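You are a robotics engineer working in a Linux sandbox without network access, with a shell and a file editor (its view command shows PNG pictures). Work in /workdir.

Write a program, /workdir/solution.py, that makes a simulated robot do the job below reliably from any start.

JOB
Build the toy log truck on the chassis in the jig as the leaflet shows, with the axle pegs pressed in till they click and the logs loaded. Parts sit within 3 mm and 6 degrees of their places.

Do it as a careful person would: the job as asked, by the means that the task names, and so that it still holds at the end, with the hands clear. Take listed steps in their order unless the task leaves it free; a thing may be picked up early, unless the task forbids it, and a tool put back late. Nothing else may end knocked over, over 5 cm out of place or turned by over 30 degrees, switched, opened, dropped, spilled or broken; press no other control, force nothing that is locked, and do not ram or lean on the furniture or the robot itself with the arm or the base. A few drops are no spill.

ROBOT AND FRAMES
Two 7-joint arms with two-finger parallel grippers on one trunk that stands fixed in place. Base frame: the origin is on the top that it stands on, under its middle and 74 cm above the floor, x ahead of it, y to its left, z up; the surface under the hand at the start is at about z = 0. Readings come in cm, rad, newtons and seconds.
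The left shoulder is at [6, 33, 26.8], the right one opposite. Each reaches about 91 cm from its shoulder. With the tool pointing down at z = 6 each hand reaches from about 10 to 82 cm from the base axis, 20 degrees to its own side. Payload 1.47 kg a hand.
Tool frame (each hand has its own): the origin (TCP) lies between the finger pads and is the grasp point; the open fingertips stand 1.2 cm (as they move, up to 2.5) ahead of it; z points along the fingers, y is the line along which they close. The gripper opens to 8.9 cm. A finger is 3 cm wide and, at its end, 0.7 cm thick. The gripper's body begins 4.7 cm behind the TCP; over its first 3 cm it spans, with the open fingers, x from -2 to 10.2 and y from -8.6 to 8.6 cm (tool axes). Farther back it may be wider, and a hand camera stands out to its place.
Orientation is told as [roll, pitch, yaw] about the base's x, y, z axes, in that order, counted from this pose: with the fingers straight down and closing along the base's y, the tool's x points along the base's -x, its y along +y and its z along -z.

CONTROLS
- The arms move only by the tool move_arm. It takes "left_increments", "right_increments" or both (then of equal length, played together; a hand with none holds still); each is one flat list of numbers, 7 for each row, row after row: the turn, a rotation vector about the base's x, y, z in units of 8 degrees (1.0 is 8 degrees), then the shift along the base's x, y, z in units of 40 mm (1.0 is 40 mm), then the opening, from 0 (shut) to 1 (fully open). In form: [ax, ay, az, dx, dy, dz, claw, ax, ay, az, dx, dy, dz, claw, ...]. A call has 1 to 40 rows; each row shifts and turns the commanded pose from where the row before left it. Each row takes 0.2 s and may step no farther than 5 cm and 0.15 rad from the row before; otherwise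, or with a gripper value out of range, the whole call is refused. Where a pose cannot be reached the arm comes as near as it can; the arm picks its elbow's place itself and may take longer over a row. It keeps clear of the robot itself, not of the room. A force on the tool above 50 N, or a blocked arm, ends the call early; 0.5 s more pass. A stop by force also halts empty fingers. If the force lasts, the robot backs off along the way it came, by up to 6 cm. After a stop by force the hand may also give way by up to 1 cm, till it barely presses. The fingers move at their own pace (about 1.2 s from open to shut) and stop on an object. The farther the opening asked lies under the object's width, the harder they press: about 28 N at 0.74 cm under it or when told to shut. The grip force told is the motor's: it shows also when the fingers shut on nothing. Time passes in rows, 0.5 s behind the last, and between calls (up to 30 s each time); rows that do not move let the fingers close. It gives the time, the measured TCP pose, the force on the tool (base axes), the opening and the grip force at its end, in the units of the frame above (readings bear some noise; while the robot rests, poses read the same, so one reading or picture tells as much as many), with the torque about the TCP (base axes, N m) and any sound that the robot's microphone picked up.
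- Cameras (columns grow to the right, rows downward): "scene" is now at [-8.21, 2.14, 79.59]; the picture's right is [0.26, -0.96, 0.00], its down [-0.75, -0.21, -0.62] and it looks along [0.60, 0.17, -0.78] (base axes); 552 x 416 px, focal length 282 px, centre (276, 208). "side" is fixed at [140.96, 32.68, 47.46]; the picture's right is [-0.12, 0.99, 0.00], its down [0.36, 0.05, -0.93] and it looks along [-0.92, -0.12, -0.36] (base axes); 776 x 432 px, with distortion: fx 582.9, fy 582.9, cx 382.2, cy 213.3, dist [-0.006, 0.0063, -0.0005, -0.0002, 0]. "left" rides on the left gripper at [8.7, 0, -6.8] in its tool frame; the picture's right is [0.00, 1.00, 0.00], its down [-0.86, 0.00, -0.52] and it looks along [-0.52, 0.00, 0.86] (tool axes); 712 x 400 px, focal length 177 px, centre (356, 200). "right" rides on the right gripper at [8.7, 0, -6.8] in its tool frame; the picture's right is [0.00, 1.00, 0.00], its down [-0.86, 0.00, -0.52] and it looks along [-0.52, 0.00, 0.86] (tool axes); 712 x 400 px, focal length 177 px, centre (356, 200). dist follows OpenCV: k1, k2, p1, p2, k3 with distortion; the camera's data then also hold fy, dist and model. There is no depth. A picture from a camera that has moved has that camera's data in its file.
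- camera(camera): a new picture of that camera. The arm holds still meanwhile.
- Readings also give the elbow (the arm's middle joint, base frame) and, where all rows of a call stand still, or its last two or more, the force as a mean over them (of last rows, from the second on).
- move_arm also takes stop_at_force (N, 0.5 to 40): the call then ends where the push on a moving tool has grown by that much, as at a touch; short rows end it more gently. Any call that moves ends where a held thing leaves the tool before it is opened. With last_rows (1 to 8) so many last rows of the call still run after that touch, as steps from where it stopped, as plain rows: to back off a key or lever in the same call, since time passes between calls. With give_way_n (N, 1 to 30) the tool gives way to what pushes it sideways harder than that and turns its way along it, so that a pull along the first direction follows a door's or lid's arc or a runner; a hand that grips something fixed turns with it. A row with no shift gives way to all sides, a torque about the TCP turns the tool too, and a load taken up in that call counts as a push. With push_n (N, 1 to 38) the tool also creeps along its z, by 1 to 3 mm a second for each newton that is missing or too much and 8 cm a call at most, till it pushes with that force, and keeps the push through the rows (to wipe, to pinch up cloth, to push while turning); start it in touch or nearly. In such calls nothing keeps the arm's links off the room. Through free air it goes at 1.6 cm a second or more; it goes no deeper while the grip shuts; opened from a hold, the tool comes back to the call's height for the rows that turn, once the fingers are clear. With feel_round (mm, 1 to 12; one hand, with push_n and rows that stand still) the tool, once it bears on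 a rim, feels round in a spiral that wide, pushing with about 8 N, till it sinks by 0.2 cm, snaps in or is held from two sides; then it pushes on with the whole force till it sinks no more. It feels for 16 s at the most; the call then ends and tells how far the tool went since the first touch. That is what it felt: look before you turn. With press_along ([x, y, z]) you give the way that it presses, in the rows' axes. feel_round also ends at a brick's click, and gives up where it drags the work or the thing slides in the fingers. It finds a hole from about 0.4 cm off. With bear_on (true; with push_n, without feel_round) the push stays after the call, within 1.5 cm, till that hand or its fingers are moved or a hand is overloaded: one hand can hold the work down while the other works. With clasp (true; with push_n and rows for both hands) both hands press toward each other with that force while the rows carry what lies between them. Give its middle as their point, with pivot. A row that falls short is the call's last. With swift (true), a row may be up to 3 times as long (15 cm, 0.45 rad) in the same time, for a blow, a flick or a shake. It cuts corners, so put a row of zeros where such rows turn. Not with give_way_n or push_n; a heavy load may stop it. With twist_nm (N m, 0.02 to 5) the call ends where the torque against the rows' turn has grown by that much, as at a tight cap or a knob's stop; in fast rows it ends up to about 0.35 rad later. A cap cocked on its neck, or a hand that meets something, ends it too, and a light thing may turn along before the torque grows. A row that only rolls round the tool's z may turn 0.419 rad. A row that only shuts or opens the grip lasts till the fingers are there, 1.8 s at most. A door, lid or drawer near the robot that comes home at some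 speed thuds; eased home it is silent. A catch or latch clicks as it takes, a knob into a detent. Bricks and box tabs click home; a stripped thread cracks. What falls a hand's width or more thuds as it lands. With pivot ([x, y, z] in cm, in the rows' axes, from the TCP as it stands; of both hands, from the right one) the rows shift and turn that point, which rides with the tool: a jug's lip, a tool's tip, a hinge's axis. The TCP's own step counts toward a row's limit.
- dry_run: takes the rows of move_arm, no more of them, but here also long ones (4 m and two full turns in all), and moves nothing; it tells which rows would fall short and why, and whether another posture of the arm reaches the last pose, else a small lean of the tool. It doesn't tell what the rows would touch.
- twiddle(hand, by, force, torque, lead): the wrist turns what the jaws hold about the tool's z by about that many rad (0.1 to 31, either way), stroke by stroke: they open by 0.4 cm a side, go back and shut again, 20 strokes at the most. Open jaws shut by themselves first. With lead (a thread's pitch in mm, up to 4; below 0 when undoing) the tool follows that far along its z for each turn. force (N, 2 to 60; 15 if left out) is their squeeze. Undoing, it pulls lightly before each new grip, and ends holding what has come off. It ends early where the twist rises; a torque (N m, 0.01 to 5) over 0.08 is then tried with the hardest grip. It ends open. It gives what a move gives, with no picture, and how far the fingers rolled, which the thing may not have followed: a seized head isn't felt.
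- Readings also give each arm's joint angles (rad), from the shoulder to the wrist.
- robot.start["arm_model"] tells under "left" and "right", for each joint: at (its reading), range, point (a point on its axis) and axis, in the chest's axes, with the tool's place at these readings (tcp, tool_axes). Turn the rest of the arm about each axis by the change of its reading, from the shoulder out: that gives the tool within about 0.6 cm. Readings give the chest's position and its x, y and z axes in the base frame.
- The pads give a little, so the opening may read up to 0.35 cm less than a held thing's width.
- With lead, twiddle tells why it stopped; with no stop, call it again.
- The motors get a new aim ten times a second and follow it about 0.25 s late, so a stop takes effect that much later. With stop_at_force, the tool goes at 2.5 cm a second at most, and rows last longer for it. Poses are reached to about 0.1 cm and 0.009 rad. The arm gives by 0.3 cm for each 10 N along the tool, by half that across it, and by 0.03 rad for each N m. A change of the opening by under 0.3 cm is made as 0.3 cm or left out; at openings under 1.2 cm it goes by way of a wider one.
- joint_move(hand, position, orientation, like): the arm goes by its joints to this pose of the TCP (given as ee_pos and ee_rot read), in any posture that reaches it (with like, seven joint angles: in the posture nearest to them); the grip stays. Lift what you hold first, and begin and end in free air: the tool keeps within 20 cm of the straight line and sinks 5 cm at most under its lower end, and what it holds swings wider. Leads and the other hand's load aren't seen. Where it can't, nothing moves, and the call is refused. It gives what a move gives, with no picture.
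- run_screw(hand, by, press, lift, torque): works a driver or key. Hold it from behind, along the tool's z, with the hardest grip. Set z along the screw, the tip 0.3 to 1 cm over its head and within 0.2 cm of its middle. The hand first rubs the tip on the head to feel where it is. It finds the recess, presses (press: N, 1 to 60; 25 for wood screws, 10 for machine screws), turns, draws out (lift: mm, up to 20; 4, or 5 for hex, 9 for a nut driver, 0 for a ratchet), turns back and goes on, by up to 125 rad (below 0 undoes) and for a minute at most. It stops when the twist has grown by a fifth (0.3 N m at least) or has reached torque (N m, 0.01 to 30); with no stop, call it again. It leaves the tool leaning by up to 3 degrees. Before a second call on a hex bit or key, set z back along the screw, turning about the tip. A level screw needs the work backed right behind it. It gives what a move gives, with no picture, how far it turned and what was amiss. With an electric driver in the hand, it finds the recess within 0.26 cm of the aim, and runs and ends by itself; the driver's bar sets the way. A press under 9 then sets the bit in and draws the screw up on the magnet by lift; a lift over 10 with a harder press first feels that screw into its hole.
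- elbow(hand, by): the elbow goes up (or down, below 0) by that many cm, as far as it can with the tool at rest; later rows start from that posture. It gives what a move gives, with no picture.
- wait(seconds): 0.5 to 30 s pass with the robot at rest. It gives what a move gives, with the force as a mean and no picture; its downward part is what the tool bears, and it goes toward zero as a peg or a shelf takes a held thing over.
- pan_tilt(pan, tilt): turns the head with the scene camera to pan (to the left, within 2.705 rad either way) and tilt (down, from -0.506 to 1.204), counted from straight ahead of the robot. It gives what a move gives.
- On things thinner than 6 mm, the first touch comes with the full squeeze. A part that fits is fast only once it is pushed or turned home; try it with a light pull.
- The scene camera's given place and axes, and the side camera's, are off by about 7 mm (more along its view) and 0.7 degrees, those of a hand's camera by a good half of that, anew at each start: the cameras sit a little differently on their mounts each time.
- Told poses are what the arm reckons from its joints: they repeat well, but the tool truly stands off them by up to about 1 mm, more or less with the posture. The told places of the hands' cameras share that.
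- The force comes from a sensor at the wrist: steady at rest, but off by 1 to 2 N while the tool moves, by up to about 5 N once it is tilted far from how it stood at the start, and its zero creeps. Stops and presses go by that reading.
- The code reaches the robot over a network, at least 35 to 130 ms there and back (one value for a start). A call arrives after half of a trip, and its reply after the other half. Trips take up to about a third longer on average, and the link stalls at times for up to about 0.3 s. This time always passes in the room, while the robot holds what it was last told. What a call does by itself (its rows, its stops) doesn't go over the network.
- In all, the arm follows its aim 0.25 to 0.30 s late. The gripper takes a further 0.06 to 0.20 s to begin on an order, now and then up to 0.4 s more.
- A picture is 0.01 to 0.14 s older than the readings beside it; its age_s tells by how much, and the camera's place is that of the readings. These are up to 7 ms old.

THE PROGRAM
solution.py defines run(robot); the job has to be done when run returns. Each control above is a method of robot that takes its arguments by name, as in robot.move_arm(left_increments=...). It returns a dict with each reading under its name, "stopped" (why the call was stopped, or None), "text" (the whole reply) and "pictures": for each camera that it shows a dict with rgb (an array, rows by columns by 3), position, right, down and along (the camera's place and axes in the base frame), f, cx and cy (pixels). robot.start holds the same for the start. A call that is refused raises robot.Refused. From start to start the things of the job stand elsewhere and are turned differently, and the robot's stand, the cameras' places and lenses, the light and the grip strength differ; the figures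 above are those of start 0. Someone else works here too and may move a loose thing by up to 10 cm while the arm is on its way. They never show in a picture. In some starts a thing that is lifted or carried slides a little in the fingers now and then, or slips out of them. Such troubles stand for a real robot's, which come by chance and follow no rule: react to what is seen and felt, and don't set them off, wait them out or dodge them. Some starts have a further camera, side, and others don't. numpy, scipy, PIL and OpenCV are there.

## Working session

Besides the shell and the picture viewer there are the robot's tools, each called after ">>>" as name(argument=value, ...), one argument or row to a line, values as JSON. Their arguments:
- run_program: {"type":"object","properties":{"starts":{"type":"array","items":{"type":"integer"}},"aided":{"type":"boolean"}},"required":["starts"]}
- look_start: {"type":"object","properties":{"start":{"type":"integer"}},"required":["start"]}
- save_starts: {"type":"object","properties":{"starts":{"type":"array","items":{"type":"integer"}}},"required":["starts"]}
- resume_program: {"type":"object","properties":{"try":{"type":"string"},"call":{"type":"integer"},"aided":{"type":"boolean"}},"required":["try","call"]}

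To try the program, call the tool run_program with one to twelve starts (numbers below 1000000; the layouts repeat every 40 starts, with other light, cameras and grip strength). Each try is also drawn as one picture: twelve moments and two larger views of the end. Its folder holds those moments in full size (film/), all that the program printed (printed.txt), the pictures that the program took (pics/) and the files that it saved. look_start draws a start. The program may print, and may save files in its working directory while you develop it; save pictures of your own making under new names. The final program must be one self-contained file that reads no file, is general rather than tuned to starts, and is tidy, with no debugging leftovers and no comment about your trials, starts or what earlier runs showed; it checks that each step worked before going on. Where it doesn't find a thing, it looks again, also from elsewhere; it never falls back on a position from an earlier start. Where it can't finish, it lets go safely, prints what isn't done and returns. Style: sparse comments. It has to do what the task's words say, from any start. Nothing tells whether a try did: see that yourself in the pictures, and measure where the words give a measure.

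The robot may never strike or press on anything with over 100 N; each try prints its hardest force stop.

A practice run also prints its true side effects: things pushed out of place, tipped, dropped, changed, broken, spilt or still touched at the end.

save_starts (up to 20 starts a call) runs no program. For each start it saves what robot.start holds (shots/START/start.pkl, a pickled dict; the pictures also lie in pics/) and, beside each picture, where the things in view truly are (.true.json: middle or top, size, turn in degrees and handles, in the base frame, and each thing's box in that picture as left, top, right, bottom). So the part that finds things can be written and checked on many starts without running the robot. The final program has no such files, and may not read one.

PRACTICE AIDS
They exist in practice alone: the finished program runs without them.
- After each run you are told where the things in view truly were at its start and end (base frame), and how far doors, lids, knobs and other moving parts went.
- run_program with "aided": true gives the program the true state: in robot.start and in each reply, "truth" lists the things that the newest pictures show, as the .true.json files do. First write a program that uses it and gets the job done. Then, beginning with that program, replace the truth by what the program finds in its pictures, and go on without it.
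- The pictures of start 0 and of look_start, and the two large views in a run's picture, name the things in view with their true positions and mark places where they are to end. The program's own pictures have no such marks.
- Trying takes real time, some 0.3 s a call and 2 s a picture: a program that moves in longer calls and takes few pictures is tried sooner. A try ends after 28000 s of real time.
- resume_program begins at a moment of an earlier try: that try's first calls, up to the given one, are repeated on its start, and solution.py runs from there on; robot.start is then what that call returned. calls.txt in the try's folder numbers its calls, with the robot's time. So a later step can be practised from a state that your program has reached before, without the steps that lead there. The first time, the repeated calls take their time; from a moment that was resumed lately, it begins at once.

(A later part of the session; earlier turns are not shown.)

```bash
cd /workdir && ls runs/031_start245 runs/031_start245/film && ls runs/031_start245/pics | wc -l && cat tmp/calls.py && grep -n -i "click\|sound" runs/031_start245/calls.txt | head -20; head -c 1500 runs/031_start245/calls.txt
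```

```text
runs/031_start245:
calls.txt
film
film.png
pics
printed.txt
solution.py

runs/031_start245/film:
00_0s.png
01_61s.png
02_85s.png
03_120s.png
04_165s.png
05_233s.png
06_288s.png
07_402s.png
08_555s.png
09_724s.png
10_808s.png
11_946s.png
302
"""python3 tmp/calls.py RUN A B: readings of some calls, in the jig's frame"""
exec(open('/workdir/tmp/replay.py').read())
import re
np.set_printoptions(precision=2,suppress=True,linewidth=200)
def jig_of(run):
    l=[l for l in open(f'/workdir/runs/{run}/notes.txt') if 'JIG' in l][0];p=eval(re.search(r'JIG (\[.*?\])',l)[1]);return pose(p,about(Z,45))
def told(r): return pose(r['left_ee_pos'],Rotation.from_euler('xyz',r['left_ee_rot']).as_matrix()@DOWN)
if __name__=='__main__' and len(sys.argv)>3:
    run=sys.argv[1];log=rawlog(run);J=jig_of(run)
    for a,b in zip(sys.argv[2::2],sys.argv[3::2]):
      for i in range(int(a),int(b)+1):
        n,k,r=log[i]
        if 'left_ee_pos' not in r: print(i,n);continue
        T=inv(J)@told(r);rows=np.reshape(k.get('left_increments',[]),(-1,7))
        print(i,n[:4],len(rows),T[:3,3],'z',T[:3,2],'F',(np.array(r['left_force'])@J[:3,:3]).round(1),'M',np.array(r['left_wrist_torque'])@J[:3,:3],'w',r['left_width'],r['left_grasp_force'],'ask',rows[-1:,6]*8.88,(r['stopped'] or '')[:30],r.get('heard') or '')
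def show(run,calls,mark,half=45,s=4):
    "crops of the hand pictures of some calls round a place (jig frame)"
    import re
    log=rawlog(run);J=jig_of(run);l=[l for l in open(f'/workdir/runs/{run}/notes.txt') if 'JIG' in l][0];cam=NOM.copy();cam[:3,3]=[float(x) for x in re.search(r'cam \[(.*?)\]',l)[1].split()];ims=[];T=None
    for i,(n,k,r) in enumerate(log):
        if 'left_ee_pos' in r and n!='camera': T=told(r)
        if i in calls and n=='camera':
            p=r['pictures']['left'];p={**p,'rgb':cv2.imdecode(p['rgb'],1)};v=View(p);v.eye=inv(J)@T@cam;c=v.project(np.array(mark,float))[0].round().astype(int)
            c=np.clip(c,half,v.size-half);ims.append(draw(v,[],(*(c-half),*(c+half)),s,1))
    sheet(ims,len(ims))
1 4.0 s move_arm
2 10.0 s joint_move
3 10.8 s move_arm
4 12.0 s move_arm
5 12.0 s camera
6 13.1 s move_arm
7 14.0 s move_arm
8 14.1 s camera
9 18.9 s move_arm
10 20.3 s move_arm
11 20.3 s camera
12 24.4 s move_arm
13 25.3 s move_arm
14 27.1 s joint_move
15 28.2 s move_arm
16 28.3 s camera
17 32.3 s move_arm
18 32.4 s camera
19 36.2 s move_arm
20 36.2 s camera
21 48.1 s move_arm
22 49.3 s move_arm
23 49.4 s camera
24 51.0 s move_arm
25 51.0 s camera
26 53.0 s move_arm
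27 53.1 s camera
28 61.2 s move_arm
29 62.2 s move_arm
30 62.2 s camera
31 64.7 s move_arm
32 66.6 s move_arm
33 69.8 s move_arm
34 70.7 s move_arm
35 70.8 s camera
36 71.6 s move_arm
37 73.0 s move_arm
38 73.8 s move_arm
39 75.0 s move_arm
40 76.0 s move_arm
41 76.0 s camera
42 79.5 s move_arm
43 81.3 s move_arm
44 81.3 s camera
45 83.8 s move_arm
46 85.2 s move_arm
47 87.8 s move_arm
48 88.7 s move_arm
49 88.8 s camera
50 89.6 s move_arm
51 90.4 s move_arm
52 91.8 s move_arm
53 92.6 s move_arm
54 93.3 s move_arm
55 94.5 s move_arm
56 95.9 s move_arm
57 95.9 s camera
58 98.6 s move_arm
59 99.6 s move_arm
60 99.7 s camera
61 102.1 s move_arm
62 103.7 s move_arm
63 107.6 s move_arm
64 108.6 s move_arm
65 108.7 s camera
66 109.5 s move_arm
67 110.3 s move_arm
68 111.7 s move_arm
69 112.5 s move_arm
70 113.6 s move_arm
71 114.6 s move_arm
72 114.7 s camera
73 118.1 s move_arm
74 119.9 s move_arm
75 119.9 s camera
76 122.4 s move_arm
77 123.8 s move_arm
78 126.3 s move_arm
79 127.3 s move_arm
80 127.4 s camera
81 128
```

View /workdir/runs/031_start245/film.png

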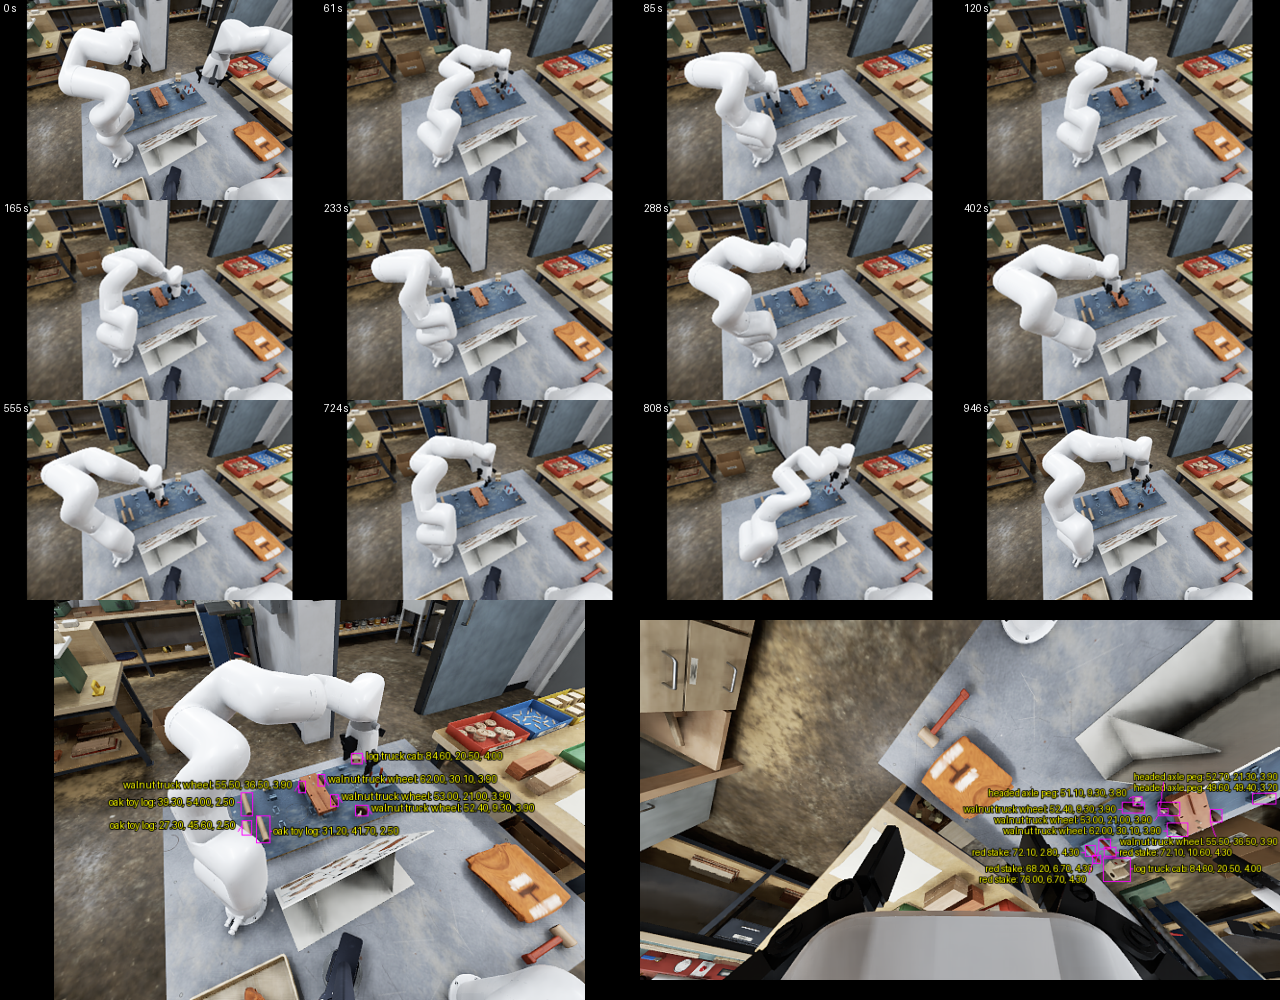

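```bash
cd /workdir && sed -n 420,900p solution.py
```

```text
def belief(shift, turn, axes=np.eye(3)):
    """Information matrix for spreads of shift (cm) and turn (degrees) along some axes."""
    spread = np.r_[np.ones(3) * shift, np.radians(np.ones(3) * turn)]
    both = np.kron(np.eye(2), axes[:3, :3])
    return both @ np.diag(spread ** -2.0) @ both.T


def fit(shape, T, scenes, prior, reaches=(4, 2, 1.5), spacing=2.5, shaded=False, guess=None):
    """Pose of a shape in (view, other solids) pairs, and the share of its edges found there."""
    expected, T = T, T if guess is None else guess
    support = 0.0
    for reach in reaches:
        start = T
        found = [Edges(view, placed(shape, T), others, reach, spacing, shaded) for view, others in scenes]
        weight = np.concatenate([e.weight for e in found])
        if len(weight) < 6:
            return T, 0.0
        for scale in np.geomspace(reach, max(0.4, reach / 4), 5):
            residual, slopes = map(np.concatenate, zip(*[e.terms(T @ inv(start), T[:3, 3]) for e in found]))
            w = weight / (1 + (residual / scale) ** 2) ** 2 * 1.5 / max(1.0, scale) ** 2
            T = nudged(T, np.linalg.solve(slopes.T * w @ slopes + prior,
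                                          slopes.T @ (w * residual) - prior @ offset(T, expected)))
        support = np.mean(np.minimum(1, 2.5 * weight) * np.exp(-(residual / 1.2) ** 4))
    return T, support


# ---------------------------------------------------------------- finding things

def rough_jig(pictures):
    """The jig's pose in the base frame to a centimetre or two, from the colours on the bench."""
    xs, ys = np.meshgrid(np.arange(-30.0, 140), np.arange(-100.0, 110), indexing='ij')
    total, count = np.zeros(xs.shape), np.zeros(xs.shape)
    for view in map(View, pictures):
        pixels, depth = view.project(np.dstack([xs, ys, np.full(xs.shape, 3.0)]))
        colour = view.sample(pixels, cv2.GaussianBlur(view.rgb, None, 0.8))
        seen = view.shows(pixels, depth) & (colour.max(-1) > 45)
        light, warmth, _ = np.moveaxis(tone(colour), -1, 0)
        grey = np.median(warmth[seen & (light >= np.percentile(light[seen], 75))])
        total += np.clip(warmth - grey, -0.6, 0.6) * seen
        count += seen
    bench = (total / np.maximum(count, 1)).astype(np.float32)
    plan = np.zeros((91, 91, 2), np.float32)
    for (x0, x1), (y0, y1), warmth in (((-23, 17), (-38, 38), 0), ((-19, 14), (-35, 35), -0.35),
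                                       ((-10, 10), (-4, 4), 0.7), ((-12, -2), (25, 31), 0.1),
                                       ((2, 13), (27, 29), 0.2)):
        plan[45 + x0:46 + x1, 45 + y0:46 + y1] = warmth, 1
    best = (-1.0, None)
    for yaw in range(0, 360, 3):
        warmth, mask = cv2.split(cv2.warpAffine(plan, cv2.getRotationMatrix2D((45, 45), yaw, 1), (91, 91)))
        board, warmth = np.minimum(warmth, 0), warmth - mask * warmth.sum() / mask.sum()
        mean, square, match, blue = (cv2.matchTemplate(a, b, cv2.TM_CCORR) for a, b in (
            (bench, mask), (bench ** 2, mask), (bench, warmth), (np.clip(bench / -0.25, 0, 1), board / board.sum())))
        match *= blue / np.sqrt(np.maximum(square - mean ** 2 / mask.sum(), 0.005 * mask.sum())) / norm(warmth)
        i, j = np.unravel_index(match.argmax(), match.shape)
        if match[i, j] > best[0]:
            best = match[i, j], pose((xs[i + 45, 0], ys[0, j + 45], 0), about(Z, yaw))
    if best[0] < 0.08:
        raise Setback('the board is not in sight')
    return best[1]


class Evidence:
    """For each pixel of a view, how much more it looks like a kind of part than like what should be there."""

    def __init__(self, view, solids, kind):
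        size, eye = view.size // 2, view.eye[:3, 3]
        rays = view.rays(2 * np.dstack(np.meshgrid(*map(np.arange, size))).reshape(-1, 2) + 0.5)
        depth, paint, normal = cast(solids, eye, rays)
        expected = tone(looks(paint, normal, view.white))
        tint = tone(cv2.resize(view.rgb, tuple(size), interpolation=cv2.INTER_AREA)).reshape(-1, 3) - expected
        by_board = (np.abs(eye + depth[:, None] * rays - (-2.5, 0, 0)) < (35, 40, 10)).all(1)
        tints = {name: np.median(tint[own], axis=0) for name in ('table', 'floor', 'board', 'chassis')
                 for own in [by_board & (paint == PAINTS.index(name))] if own.sum() > 200}
        usual = np.median(list(tints.values()) or [np.zeros(3)], axis=0)
        expected += np.array([tints.get(name, usual) for name in PAINTS])[paint]
        depth[paint >= PAINTS.index('finger')] = 0
        expected, depth = (cv2.resize(a.reshape(*size[::-1], -1).astype(np.float32), tuple(view.size),
                                      interpolation=cv2.INTER_NEAREST) for a in (expected, depth))
        tones = tone(view.rgb)

        def unlike(colours):
            light, warmth, green = np.moveaxis(tones - np.array(colours, np.float32), -1, 0)
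            return ((light / np.where(light < 0, 0.55, 0.3)) ** 2 + (warmth / 0.13) ** 2 + (green / 0.12) ** 2).min(0)
        behind = unlike([np.roll(expected, by, axis=(0, 1)) for by in ((0, 0), (0, 2), (0, -2), (2, 0), (-2, 0))])
        colour = tone(np.minimum(0.85 * np.array(PAINT[kind]), view.white)) + usual
        own = unlike([[[colour + (0, warmer, 0)]] for warmer in (-0.08, 0.08, 0.24)])
        self.view, self.depth = view, depth
        self.image = (np.tanh((np.minimum(behind, 9) - own) / 3) * (depth > 0)).astype(np.float32)

    def votes(self, points, image=None):
        """From -1 to 1 for each point, and whether the view can show it."""
        pixels, depth = self.view.project(points)
        shown = self.view.shows(pixels, depth) & (self.view.sample(pixels, self.depth) > depth - 0.4)
        return self.view.sample(pixels, self.image if image is None else image) * shown, shown


def likely_places(evidence, kind, xs, ys, count):
    """Places where the views agree on a blot of the part's colour and size, the best first."""
    step = BULK[kind] / 2 + 0.15
    grid = np.stack(np.meshgrid(np.arange(*xs, step), np.arange(*ys, step), np.arange(BULK[kind], 9, step),
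                                indexing='ij'), -1).reshape(len(np.arange(*xs, step)), -1, 3)
    total, views = 0, 0
    for e in evidence:
        blur = BULK[kind] * e.view.f[0] / e.view.eye[2, 3]
        marks = np.maximum(e.image, 0)
        blots = gaussian_filter(marks, 0.6 * blur) - gaussian_filter(marks, 4 * blur)
        votes, shown = e.votes(grid, blots)
        total, views = total + np.sqrt(np.maximum(votes, 0)), views + shown
    field, grid = (total / (views + 1) - 0.012 * grid[..., 2]).ravel(), grid.reshape(-1, 3)
    places = []
    while len(places) < count and field.max() > 0.22:
        places.append(grid[field.argmax()])
        field[norm(grid - places[-1], axis=1) < 2 + 3 * BULK[kind]] = 0
    return places


@functools.lru_cache(None)
def skin(kind):
    """Points spread evenly over a part, with their normals, and its middle."""
    corners = part_points(kind)
    middle, dice = (corners.min(0) + corners.max(0)) / 2, np.random.default_rng(0)
    shape, radius = placed(SHAPES[kind], pose(1000 * Z - middle)), norm(corners - middle, axis=1).max()
    found = []
    for way in unit(dice.normal(size=(150, 3))):
        rays = unit(dice.uniform(-radius, radius, (60, 3)) - 200 * way)
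        depth, paint, normal = cast(shape, 1000 * Z + 200 * way, rays)
        found.append(np.hstack([200 * way + depth[:, None] * rays, normal])[paint == PAINTS.index(kind)])
    found = dice.permutation(np.vstack(found))[:300]
    return found[:, :3], found[:, 3:], middle


def attitudes(kind):
    if kind == 'cab':
        faces = [np.eye(3)] + [about(axis, a) for axis, a in ((X, 90), (X, -90), (Y, 90), (Y, -90), (X, 180))]
    else:
        faces = [about(Y, tilt) for tilt in (0, 30, 60, 90, 90, 120, 180)]
    return np.array([about(Z, yaw) @ face for face in faces for yaw in range(0, 360, 15)])


def cover(evidence, kind, poses):
    """The mean evidence within a part's outlines, for each of some poses."""
    points, normals, middle = skin(kind)
    turns = poses[:, :3, :3].transpose(0, 2, 1)
    at, facing = poses[:, None, :3, 3] + (points + middle) @ turns, normals @ turns
    return 2 * np.mean([e.votes(at)[0] * np.abs((facing * unit(at - e.view.eye[:3, 3])).sum(-1))
                        for e in evidence], axis=(0, 2))


def likely_poses(evidence, kind, place, room):
    """Resting poses near a place in which a part would explain the most, the best first."""
    points, _, middle = skin(kind)

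    def score(poses):
        at = poses[:, None, :3, 3] + points[:100] @ poses[:, :3, :3].transpose(0, 2, 1)
        lowest = room.gaps(at.reshape(-1, 3), 1.5).reshape(len(at), -1).min(1)
        return cover(evidence, kind, poses @ pose(-middle)) - 0.15 * np.maximum(np.abs(lowest) - 0.15, 0)

    poses, dice = np.array([pose(place, turn) for turn in attitudes(kind)]), np.random.default_rng(0)
    scores = score(poses)
    for round_, spread in enumerate(np.geomspace(1.2, 0.15, 130)):
        if round_ in (35, 70):
            poses, scores = (a[np.argsort(-scores)[:len(a) * 6 // 10]] for a in (poses, scores))
        moved = poses.copy()
        moved[:, :3, 3] += dice.normal(0, 0.8 * spread, (len(poses), 3))
        moved[:, :3, :3] = rot(dice.normal(0, 0.2 * spread * (round_ > 15), (len(poses), 3))) @ poses[:, :3, :3]
        new = score(moved)
        poses[new > scores], scores = moved[new > scores], np.maximum(new, scores)
    found = []
    for T in poses[np.argsort(-scores)[:(scores > 0).sum()]] @ pose(-middle):
        if not any(near(kind, T, other, 0.8, 12) for other in found):
            found.append(T)
    return found


# ---------------------------------------------------------------- the arm

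DOWN = np.diag([-1.0, 1.0, -1.0])
FULL_WIDTH = 8.88


class Arm:
    """One arm. Its poses are given in `frame`, which is the jig's once that is known."""

    def __init__(self, robot, hand):
        start, model = robot.start, robot.start['arm_model'][hand]
        joints = np.array(model['point'])
        wrist = np.array(model['tool_axes']) @ (model['tcp'] - joints[5])
        self.robot, self.hand, self.frame = robot, hand, np.eye(4)
        self.shoulder = start['chest position'] + joints[1] @ np.array(start['chest axes'])
        self.side = np.sign(self.shoulder[1])
        self.upper, self.fore = norm(joints[3] - joints[1]), norm(joints[5] - joints[3])
        self.kink = np.radians(angle(model['axis'][4], joints[3] - joints[5]))
        self.crank, self.length = norm(wrist[:2]), wrist[2]
        self.longest, self.dead_ends = 0.985, []
        self.read(start)
        self.aim, self.opening = self.told, FULL_WIDTH
        self.camera = inv(self.told) @ View(start['pictures'][hand]).eye

    def read(self, reply):
        def own(name):
            return reply[f'{self.hand}_{name}']
        self.told = pose(own('ee_pos'), Rotation.from_euler('xyz', own('ee_rot')).as_matrix() @ DOWN)
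        self.force = np.array(own('force')) @ self.frame[:3, :3]
        self.width, self.squeeze, self.joints = own('width'), own('grasp_force'), own('joint angles')
        self.clicked = any(sound in str(reply.get('heard')) for sound in ('snap', 'click'))
        fell_short = any('out of reach' in name for name in reply)
        if fell_short and self.strain(self.pose)[0] > 0.96:
            self.longest = min(self.longest, self.strain(self.pose)[0] - 0.005)
        elif fell_short:
            self.dead_ends.append(self.pose)
        self.stopped = reply['stopped'] or fell_short
        if self.stopped:
            self.aim = self.told

    @property
    def pose(self):
        return inv(self.frame) @ self.told

    @property
    def target(self):
        return inv(self.frame) @ self.aim

    def from_shoulder(self, place):
        return place - apply(inv(self.frame), self.shoulder)

    def posture(self, place, axis):
        """With the elbow up: the arm's stretch, the wrist's bend, and the tool's x when the wrist isn't twisted."""
        to = self.from_shoulder(place - self.length * axis)
        level = unit(to * (1, 1, 0))
        reach = norm(to - self.crank * square_to(axis, to), axis=-1)
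        ahead = unit(to - self.crank * square_to(axis, level))
        up = square_to(ahead, Z)
        cosine = (self.fore ** 2 + reach ** 2 - self.upper ** 2) / (2 * self.fore * reach)
        dip = self.kink + np.arccos(np.clip(cosine, -1, 1))
        forearm = ahead * np.cos(dip)[..., None] - up * np.sin(dip)[..., None]
        bend = np.arctan2(-dot(axis, up), dot(axis, ahead)) - dip + 0.3 * np.abs(dot(axis, np.cross(up, ahead)))
        return reach / (self.upper + self.fore), bend, square_to(axis, forearm + 0.25 * level)

    def strain(self, T):
        stretch, bend, straight = self.posture(T[..., :3, 3], T[..., :3, 2])
        return stretch, bend, np.arctan2(-dot(straight, T[..., :3, 1]), dot(straight, T[..., :3, 0]))

    def cramped(self, T):
        """Whether the hand or the wrist is so near the shoulder, or behind it, that the arm may meet itself."""
        ends = np.array([self.from_shoulder(T[..., :3, 3] - back * T[..., :3, 2]) for back in (0, self.length)])
        return ((norm(ends[..., :2], axis=-1) < 22) | (ends @ self.frame[0, :3] < 0)).any(0)

    def within_reach(self, T):
        """The pose, drawn toward the shoulder as far as is needed to leave the arm some slack."""
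        inward = -0.5 * unit(self.from_shoulder(T[:3, 3]) * (1, 1, 0))
        for _ in range(30):
            if self.strain(T)[0] < self.longest - 0.012:
                break
            T = shifted(T, inward)
        return T

    def raised(self, T, height):
        return self.within_reach(shifted(T, Z * max(height - T[2, 3], 0)))

    def crooked(self, by):
        """Whether the upper arm has rolled by so much, or the wrist has turned over."""
        return abs(self.joints[2]) > by or abs(self.joints[4]) > 2 or self.joints[5] < 0

    def between(self, a, b):
        """Poses from a to b along which the wrist keeps off its end stops."""
        first, last = self.strain(a)[2], self.strain(b)[2]
        turn = abs(last - first) + np.radians(angle(a[:3, 2], b[:3, 2]))
        count = int(max(norm(b[:3, 3] - a[:3, 3]) / 3.8, turn / 0.13)) + 1
        path = []
        for s in np.arange(1, count + 1) / count:
            place, axis = a[:3, 3] + s * (b - a)[:3, 3], unit(a[:3, 2] + s * (b - a)[:3, 2])
            x = rot(axis * (first + s * (last - first))) @ self.posture(place, axis)[2]
            path.append(pose(place, np.column_stack([x, np.cross(axis, x), axis])))
        return path

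    def rows(self, path, pace):
        rows, here = [], self.aim
        for T in path:
            step = offset(self.frame @ T, here)
            if rows and norm(step) < 1e-3:
                continue
            count = int(max(norm(step[:3]) / pace, norm(step[3:]) / min(0.145, pace / 8))) + 1
            rows += [[*step[3:] / count / np.radians(8), *step[:3] / count / 4, self.opening / FULL_WIDTH]] * count
            here = self.frame @ T
        return np.array(rows), here

    def play(self, rows, **options):
        for first in range(0, len(rows), 40):
            increments = {f'{self.hand}_increments': np.ravel(rows[first:first + 40]).tolist()}
            self.read(self.robot.move_arm(**increments, **options))
            if self.stopped:
                return False
        return True

    def move(self, path, pace=4.0, touch=None):
        """Follows the poses; tells whether it got to the end without a stop."""
        rows, self.aim = self.rows(path, pace)
        return self.play(rows, **({'stop_at_force': touch} if touch else {}))

    def grip(self, opening):
        self.opening = float(np.clip(opening, 0, FULL_WIDTH))
        self.play(np.array([[0, 0, 0, 0, 0, 0, self.opening / FULL_WIDTH]]))

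    def settle(self, T, within, turns=2):
        """Moves the aim till the measured place is that of T, within so much along each axis."""
        for _ in range(turns):
            error = offset(T, self.pose)[:3]
            if (np.abs(error) < within).all():
                break
            self.move([shifted(self.target, np.clip(0.8 * error, -0.3, 0.3))])

    def park(self):
        """Goes up and out to its own side."""
        up = self.raised(self.target, 38)
        place = apply(inv(self.frame), [*self.shoulder[:2] + (26, 14 * self.side), 40])
        self.move([up, pose(place, up[:3, :3])])

    def swing(self, T, wrist=None):
        """Goes by the joints to a pose, with the elbow up and the last three joints near `wrist`."""
        aim = self.frame @ T
        x, y, _ = aim[:3, 3] - self.length * aim[:3, 2] - self.shoulder
        turn = Rotation.from_matrix(aim[:3, :3] @ DOWN).as_euler('xyz')
        like = np.r_[-self.side * np.arctan2(y, x), 0, 0, 1.5, wrist or (0, 1.5, -self.side * self.strain(T)[2])]
        reply = self.robot.joint_move(hand=self.hand, position=aim[:3, 3].tolist(), orientation=turn.tolist(),
                                      like=like.tolist())
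        self.aim = aim
        self.read(reply)


# ---------------------------------------------------------------- planning

# Where a part may be pinched: point, closing direction, width, and how little that is liked.
PINCHES = {'wheel': [((0, 0, 0), Y, 4.98, 0), ((1.7, 0, 0), Z, 1.4, 7)],
           'peg': [((0, 0, 0.45), Y, 1.46, 0), ((0, 0, -1.7), Y, 0.67, 5), ((0, 0, -1.15), Z, 4.5, 7)],
           'stake': [((0, 0, 3.1), Y, 1.18, 0), ((0, 0, 2.0), Y, 1.18, 1), ((0, 0, 0.8), Y, 1.18, 4),
                     ((0, 0, 1.6), Z, 5.4, 7)],
           'log': [((0, 0, s), Y, 2.18, abs(s) + 0.5 * s * s * (abs(s) > 2)) for s in (0, -1.5, 1.5, -3.2, 3.2)],
           'cab': [((-1.3, 0, 3.2), Y, 5.0, 0), ((-1.8, 0, 4.4), Y, 5.0, 0.5), ((1.5, 0, 1.5), Y, 5.0, 1.5),
                   ((-1.8, 0, 4.3), X, 4.2, 0.7), ((0, 0, 1.4), X, 7.8, 3),
                   ((-3.0, 0, 4.6), Y, 5.0, 3), ((-0.6, 0, 4.6), Y, 5.0, 2), ((2.9, 0, 1.7), Y, 5.0, 4),
                   ((-1.8, 1.5, 4.7), X, 4.2, 2.5), ((-1.8, -1.5, 4.7), X, 4.2, 2.5)]}
ROOM_TO_TAKE, ROOM_TO_TURN, ROOM_TO_LEAVE, LEAST_ROOM = 1.6, 3.8, 0.8, 0.6


def surface(solids, spacing):
    points = []
    for round_, T, size, _ in solids:
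        def spread(half):
            return np.linspace(-half, half, int(2 * half / spacing) + 2)
        if round_:
            turns = np.linspace(0, 2 * np.pi, int(7 * size[:2].max() / spacing) + 6, endpoint=False)
            own = [(r * np.cos(a), r * np.sin(a), z) for z in spread(size[2]) for a in turns
                   for r in [np.interp(z, (-size[2], size[2]), size[:2])]]
        else:
            own = np.array(list(itertools.product(*map(spread, size))))
            own = own[(np.abs(own) > size - 1e-6).any(1)]
        points.append(apply(T, own))
    return np.vstack(points)


@functools.lru_cache(None)
def hand_points(width):
    """Groups of points on the hand, fingertips first, each with the room that it needs."""
    shape = gripper(width)
    tips = [s for s in shape if s[2][0] < 1.6]
    return [(surface(tips, 0.45), 0.08), (surface([s for s in shape if s[2][0] > 1.6], 1.1), 0.4),
            (surface(WRIST, 1.8), 1.0)]


@functools.lru_cache(None)
def part_points(kind):
    return surface(SHAPES[kind], 0.8)


class Room:
    """Solids to keep clear of."""

    def __init__(self, solids):
        self.round = np.array([s[0] for s in solids])
        self.turn, self.centre = np.array([s[1][:3, :3] for s in solids]), np.array([s[1][:3, 3] for s in solids])
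        self.size = np.array([[*[size[:2].max()] * 2, size[2]] if round_ else size for round_, _, size, _ in solids])
        self.span = (np.abs(self.turn) @ self.size[..., None])[..., 0]

    def gaps(self, points, limit=2.5, bench=True):
        by = ((self.centre + self.span + limit > points.min(0))
              & (self.centre - self.span - limit < points.max(0))).all(1)
        gaps = np.minimum(points[:, 2], limit) if bench else np.full(len(points), float(limit))
        for round_, turn, centre, size in zip(self.round[by], self.turn[by], self.centre[by], self.size[by]):
            x, y, z = np.abs(turn.T @ (points - centre).T)
            out = (np.hypot(x, y) - size[0], z - size[2]) if round_ else (x - size[0], y - size[1], z - size[2])
            gaps = np.minimum(gaps, np.sqrt(sum(np.maximum(o, 0) ** 2 for o in out)) + np.minimum(np.max(out, 0), 0))
        return gaps

    def spare(self, groups, path, enough=0.3):
        """The least room left over when groups of points go through some poses."""
        least = enough
        for points, need in groups:
            for T in path:
                least = min(least, self.gaps(apply(T, points), need + enough).min() - need)
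                if least < 0:
                    return least
        return least


@functools.lru_cache(None)
def grips(kind):
    """Tool poses in the part's frame, with their widths, pinched points and costs."""
    found, deepest = [], 0.9 if kind == 'log' else 1.15
    for (point, closing, width, cost), pitch, side, across, depth in itertools.product(
            PINCHES[kind], range(0, 360 if kind == 'cab' else 181, 15), SIDES,
            (0, -0.6, 0.6, -0.95, 0.95, -1.2, 1.2), (0.35, 0.45, 0.75, deepest)):
        if closing[2] and pitch or depth < 0.4 and width > 0.8 and not closing[2]:
            continue
        y, z = side * closing, -X if closing[2] else about(closing, pitch) @ -Z
        x = np.cross(y, z)
        G = pose(point - across * x - (finger_reach(width) - depth) * z, np.column_stack([x, y, z]))
        shallow = 15 * (deepest - depth) if kind == 'log' else 2 * (deepest - depth) ** 2
        found.append((G, width, point, cost + across ** 2 + shallow))
    return tuple(map(np.array, zip(*found)))


def alike(kind, T):
    """Poses in which a part looks as it does at T."""
    if kind == 'cab':
        return [T]
    axis = T[:3, 2]
    x = square_to(axis, Z if abs(axis[2]) < 0.9 else X)
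    T = pose(T[:3, 3], np.column_stack([x, np.cross(axis, x), axis]))
    flips = (0, 180) if kind in ('wheel', 'log') else (0,)
    return [T @ pose(turn=about(X, flip) @ about(Z, roll)) for flip in flips for roll in range(0, 360, 15)]


def way_out(tool):
    """Upward, between the planes of the finger pads."""
    return square_to(tool[:3, 1], Z)


def awkwardness(arm, tools):
    stretch, bend, twist = arm.strain(tools)
    lean = np.degrees(np.arccos(np.clip(-tools[..., 2, 2], -1, 1)))
    roll = np.degrees(np.arcsin(np.abs(tools[..., 2, 1]).clip(0, 1)))
    strains = (lean / 30, roll / 25, np.abs(twist) / 2, (stretch - 0.9) / 0.04, (0.32 - stretch) / 0.06,
               (0.4 - bend) / 0.2)
    possible = (lean < 68) & (roll < 40) & (np.abs(twist) < 2.7) & (bend > 0)
    possible &= (stretch > 0.215) & (stretch < arm.longest)
    for T in arm.dead_ends:
        possible &= norm((tools - T)[..., :3, :] / (0.25, 0.25, 0.25, 4), axis=(-2, -1)) > 1
    return np.where(possible, sum(np.maximum(s, 0) ** 2 for s in strains), np.inf)


class Station:
    """The tool poses that the grips lead to at the poses where a part is taken or left."""

    def __init__(self, arm, kind, options, held, widths, solids, room, lying=None, in_hand=False):
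        self.kind, self.held, self.widths, self.room = kind, held, widths, room
        self.lying, self.in_hand = lying, in_hand
        self.poses, extra = map(np.array, zip(*[(S, cost) for T, cost in options for S in alike(kind, T)]))
        self.others = Room(solids)
        self.cost = np.full((len(held), len(self.poses)), np.inf, np.float32)
        self.checked = np.zeros(self.cost.shape, bool)
        corners = [np.column_stack([np.full(len(held), x), side * (widths / 2 + 0.7), finger_reach(widths)])
                   for x, side in itertools.product((-1.5, 1.5), SIDES)]
        for batch in np.array_split(np.arange(len(self.poses)), len(self.poses) // 50 + 1):
            g, k = np.nonzero(held[:, :3, 2] @ self.poses[batch, 2, :3].T < -0.35)
            k = batch[k]
            for corner in corners:
                if len(g):
                    tips = np.einsum('nij,nj->ni', held[:, :3, :3], corner) + held[:, :3, 3]
                    tips = np.einsum('nij,nj->ni', self.poses[k, :3, :3], tips[g]) + self.poses[k, :3, 3]
                    clear = self.others.gaps(tips, 0.1) > 0.08
                    g, k = g[clear], k[clear]
            self.cost[g, k] = awkwardness(arm, self.poses[k] @ held[g]) + extra[k]

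    def check(self, g, k):
        tool, width = self.poses[k] @ self.held[g], self.widths[g]
        wide = hand_points(min(width + self.room, FULL_WIDTH))
        path = [shifted(tool, s * way_out(tool)) for s in (0, 0.8, 2, 4)]
        spare = self.others.spare(hand_points(width)[:1], path[:1])
        if spare >= 0:
            spare = min(spare, self.others.spare(wide, path))
```

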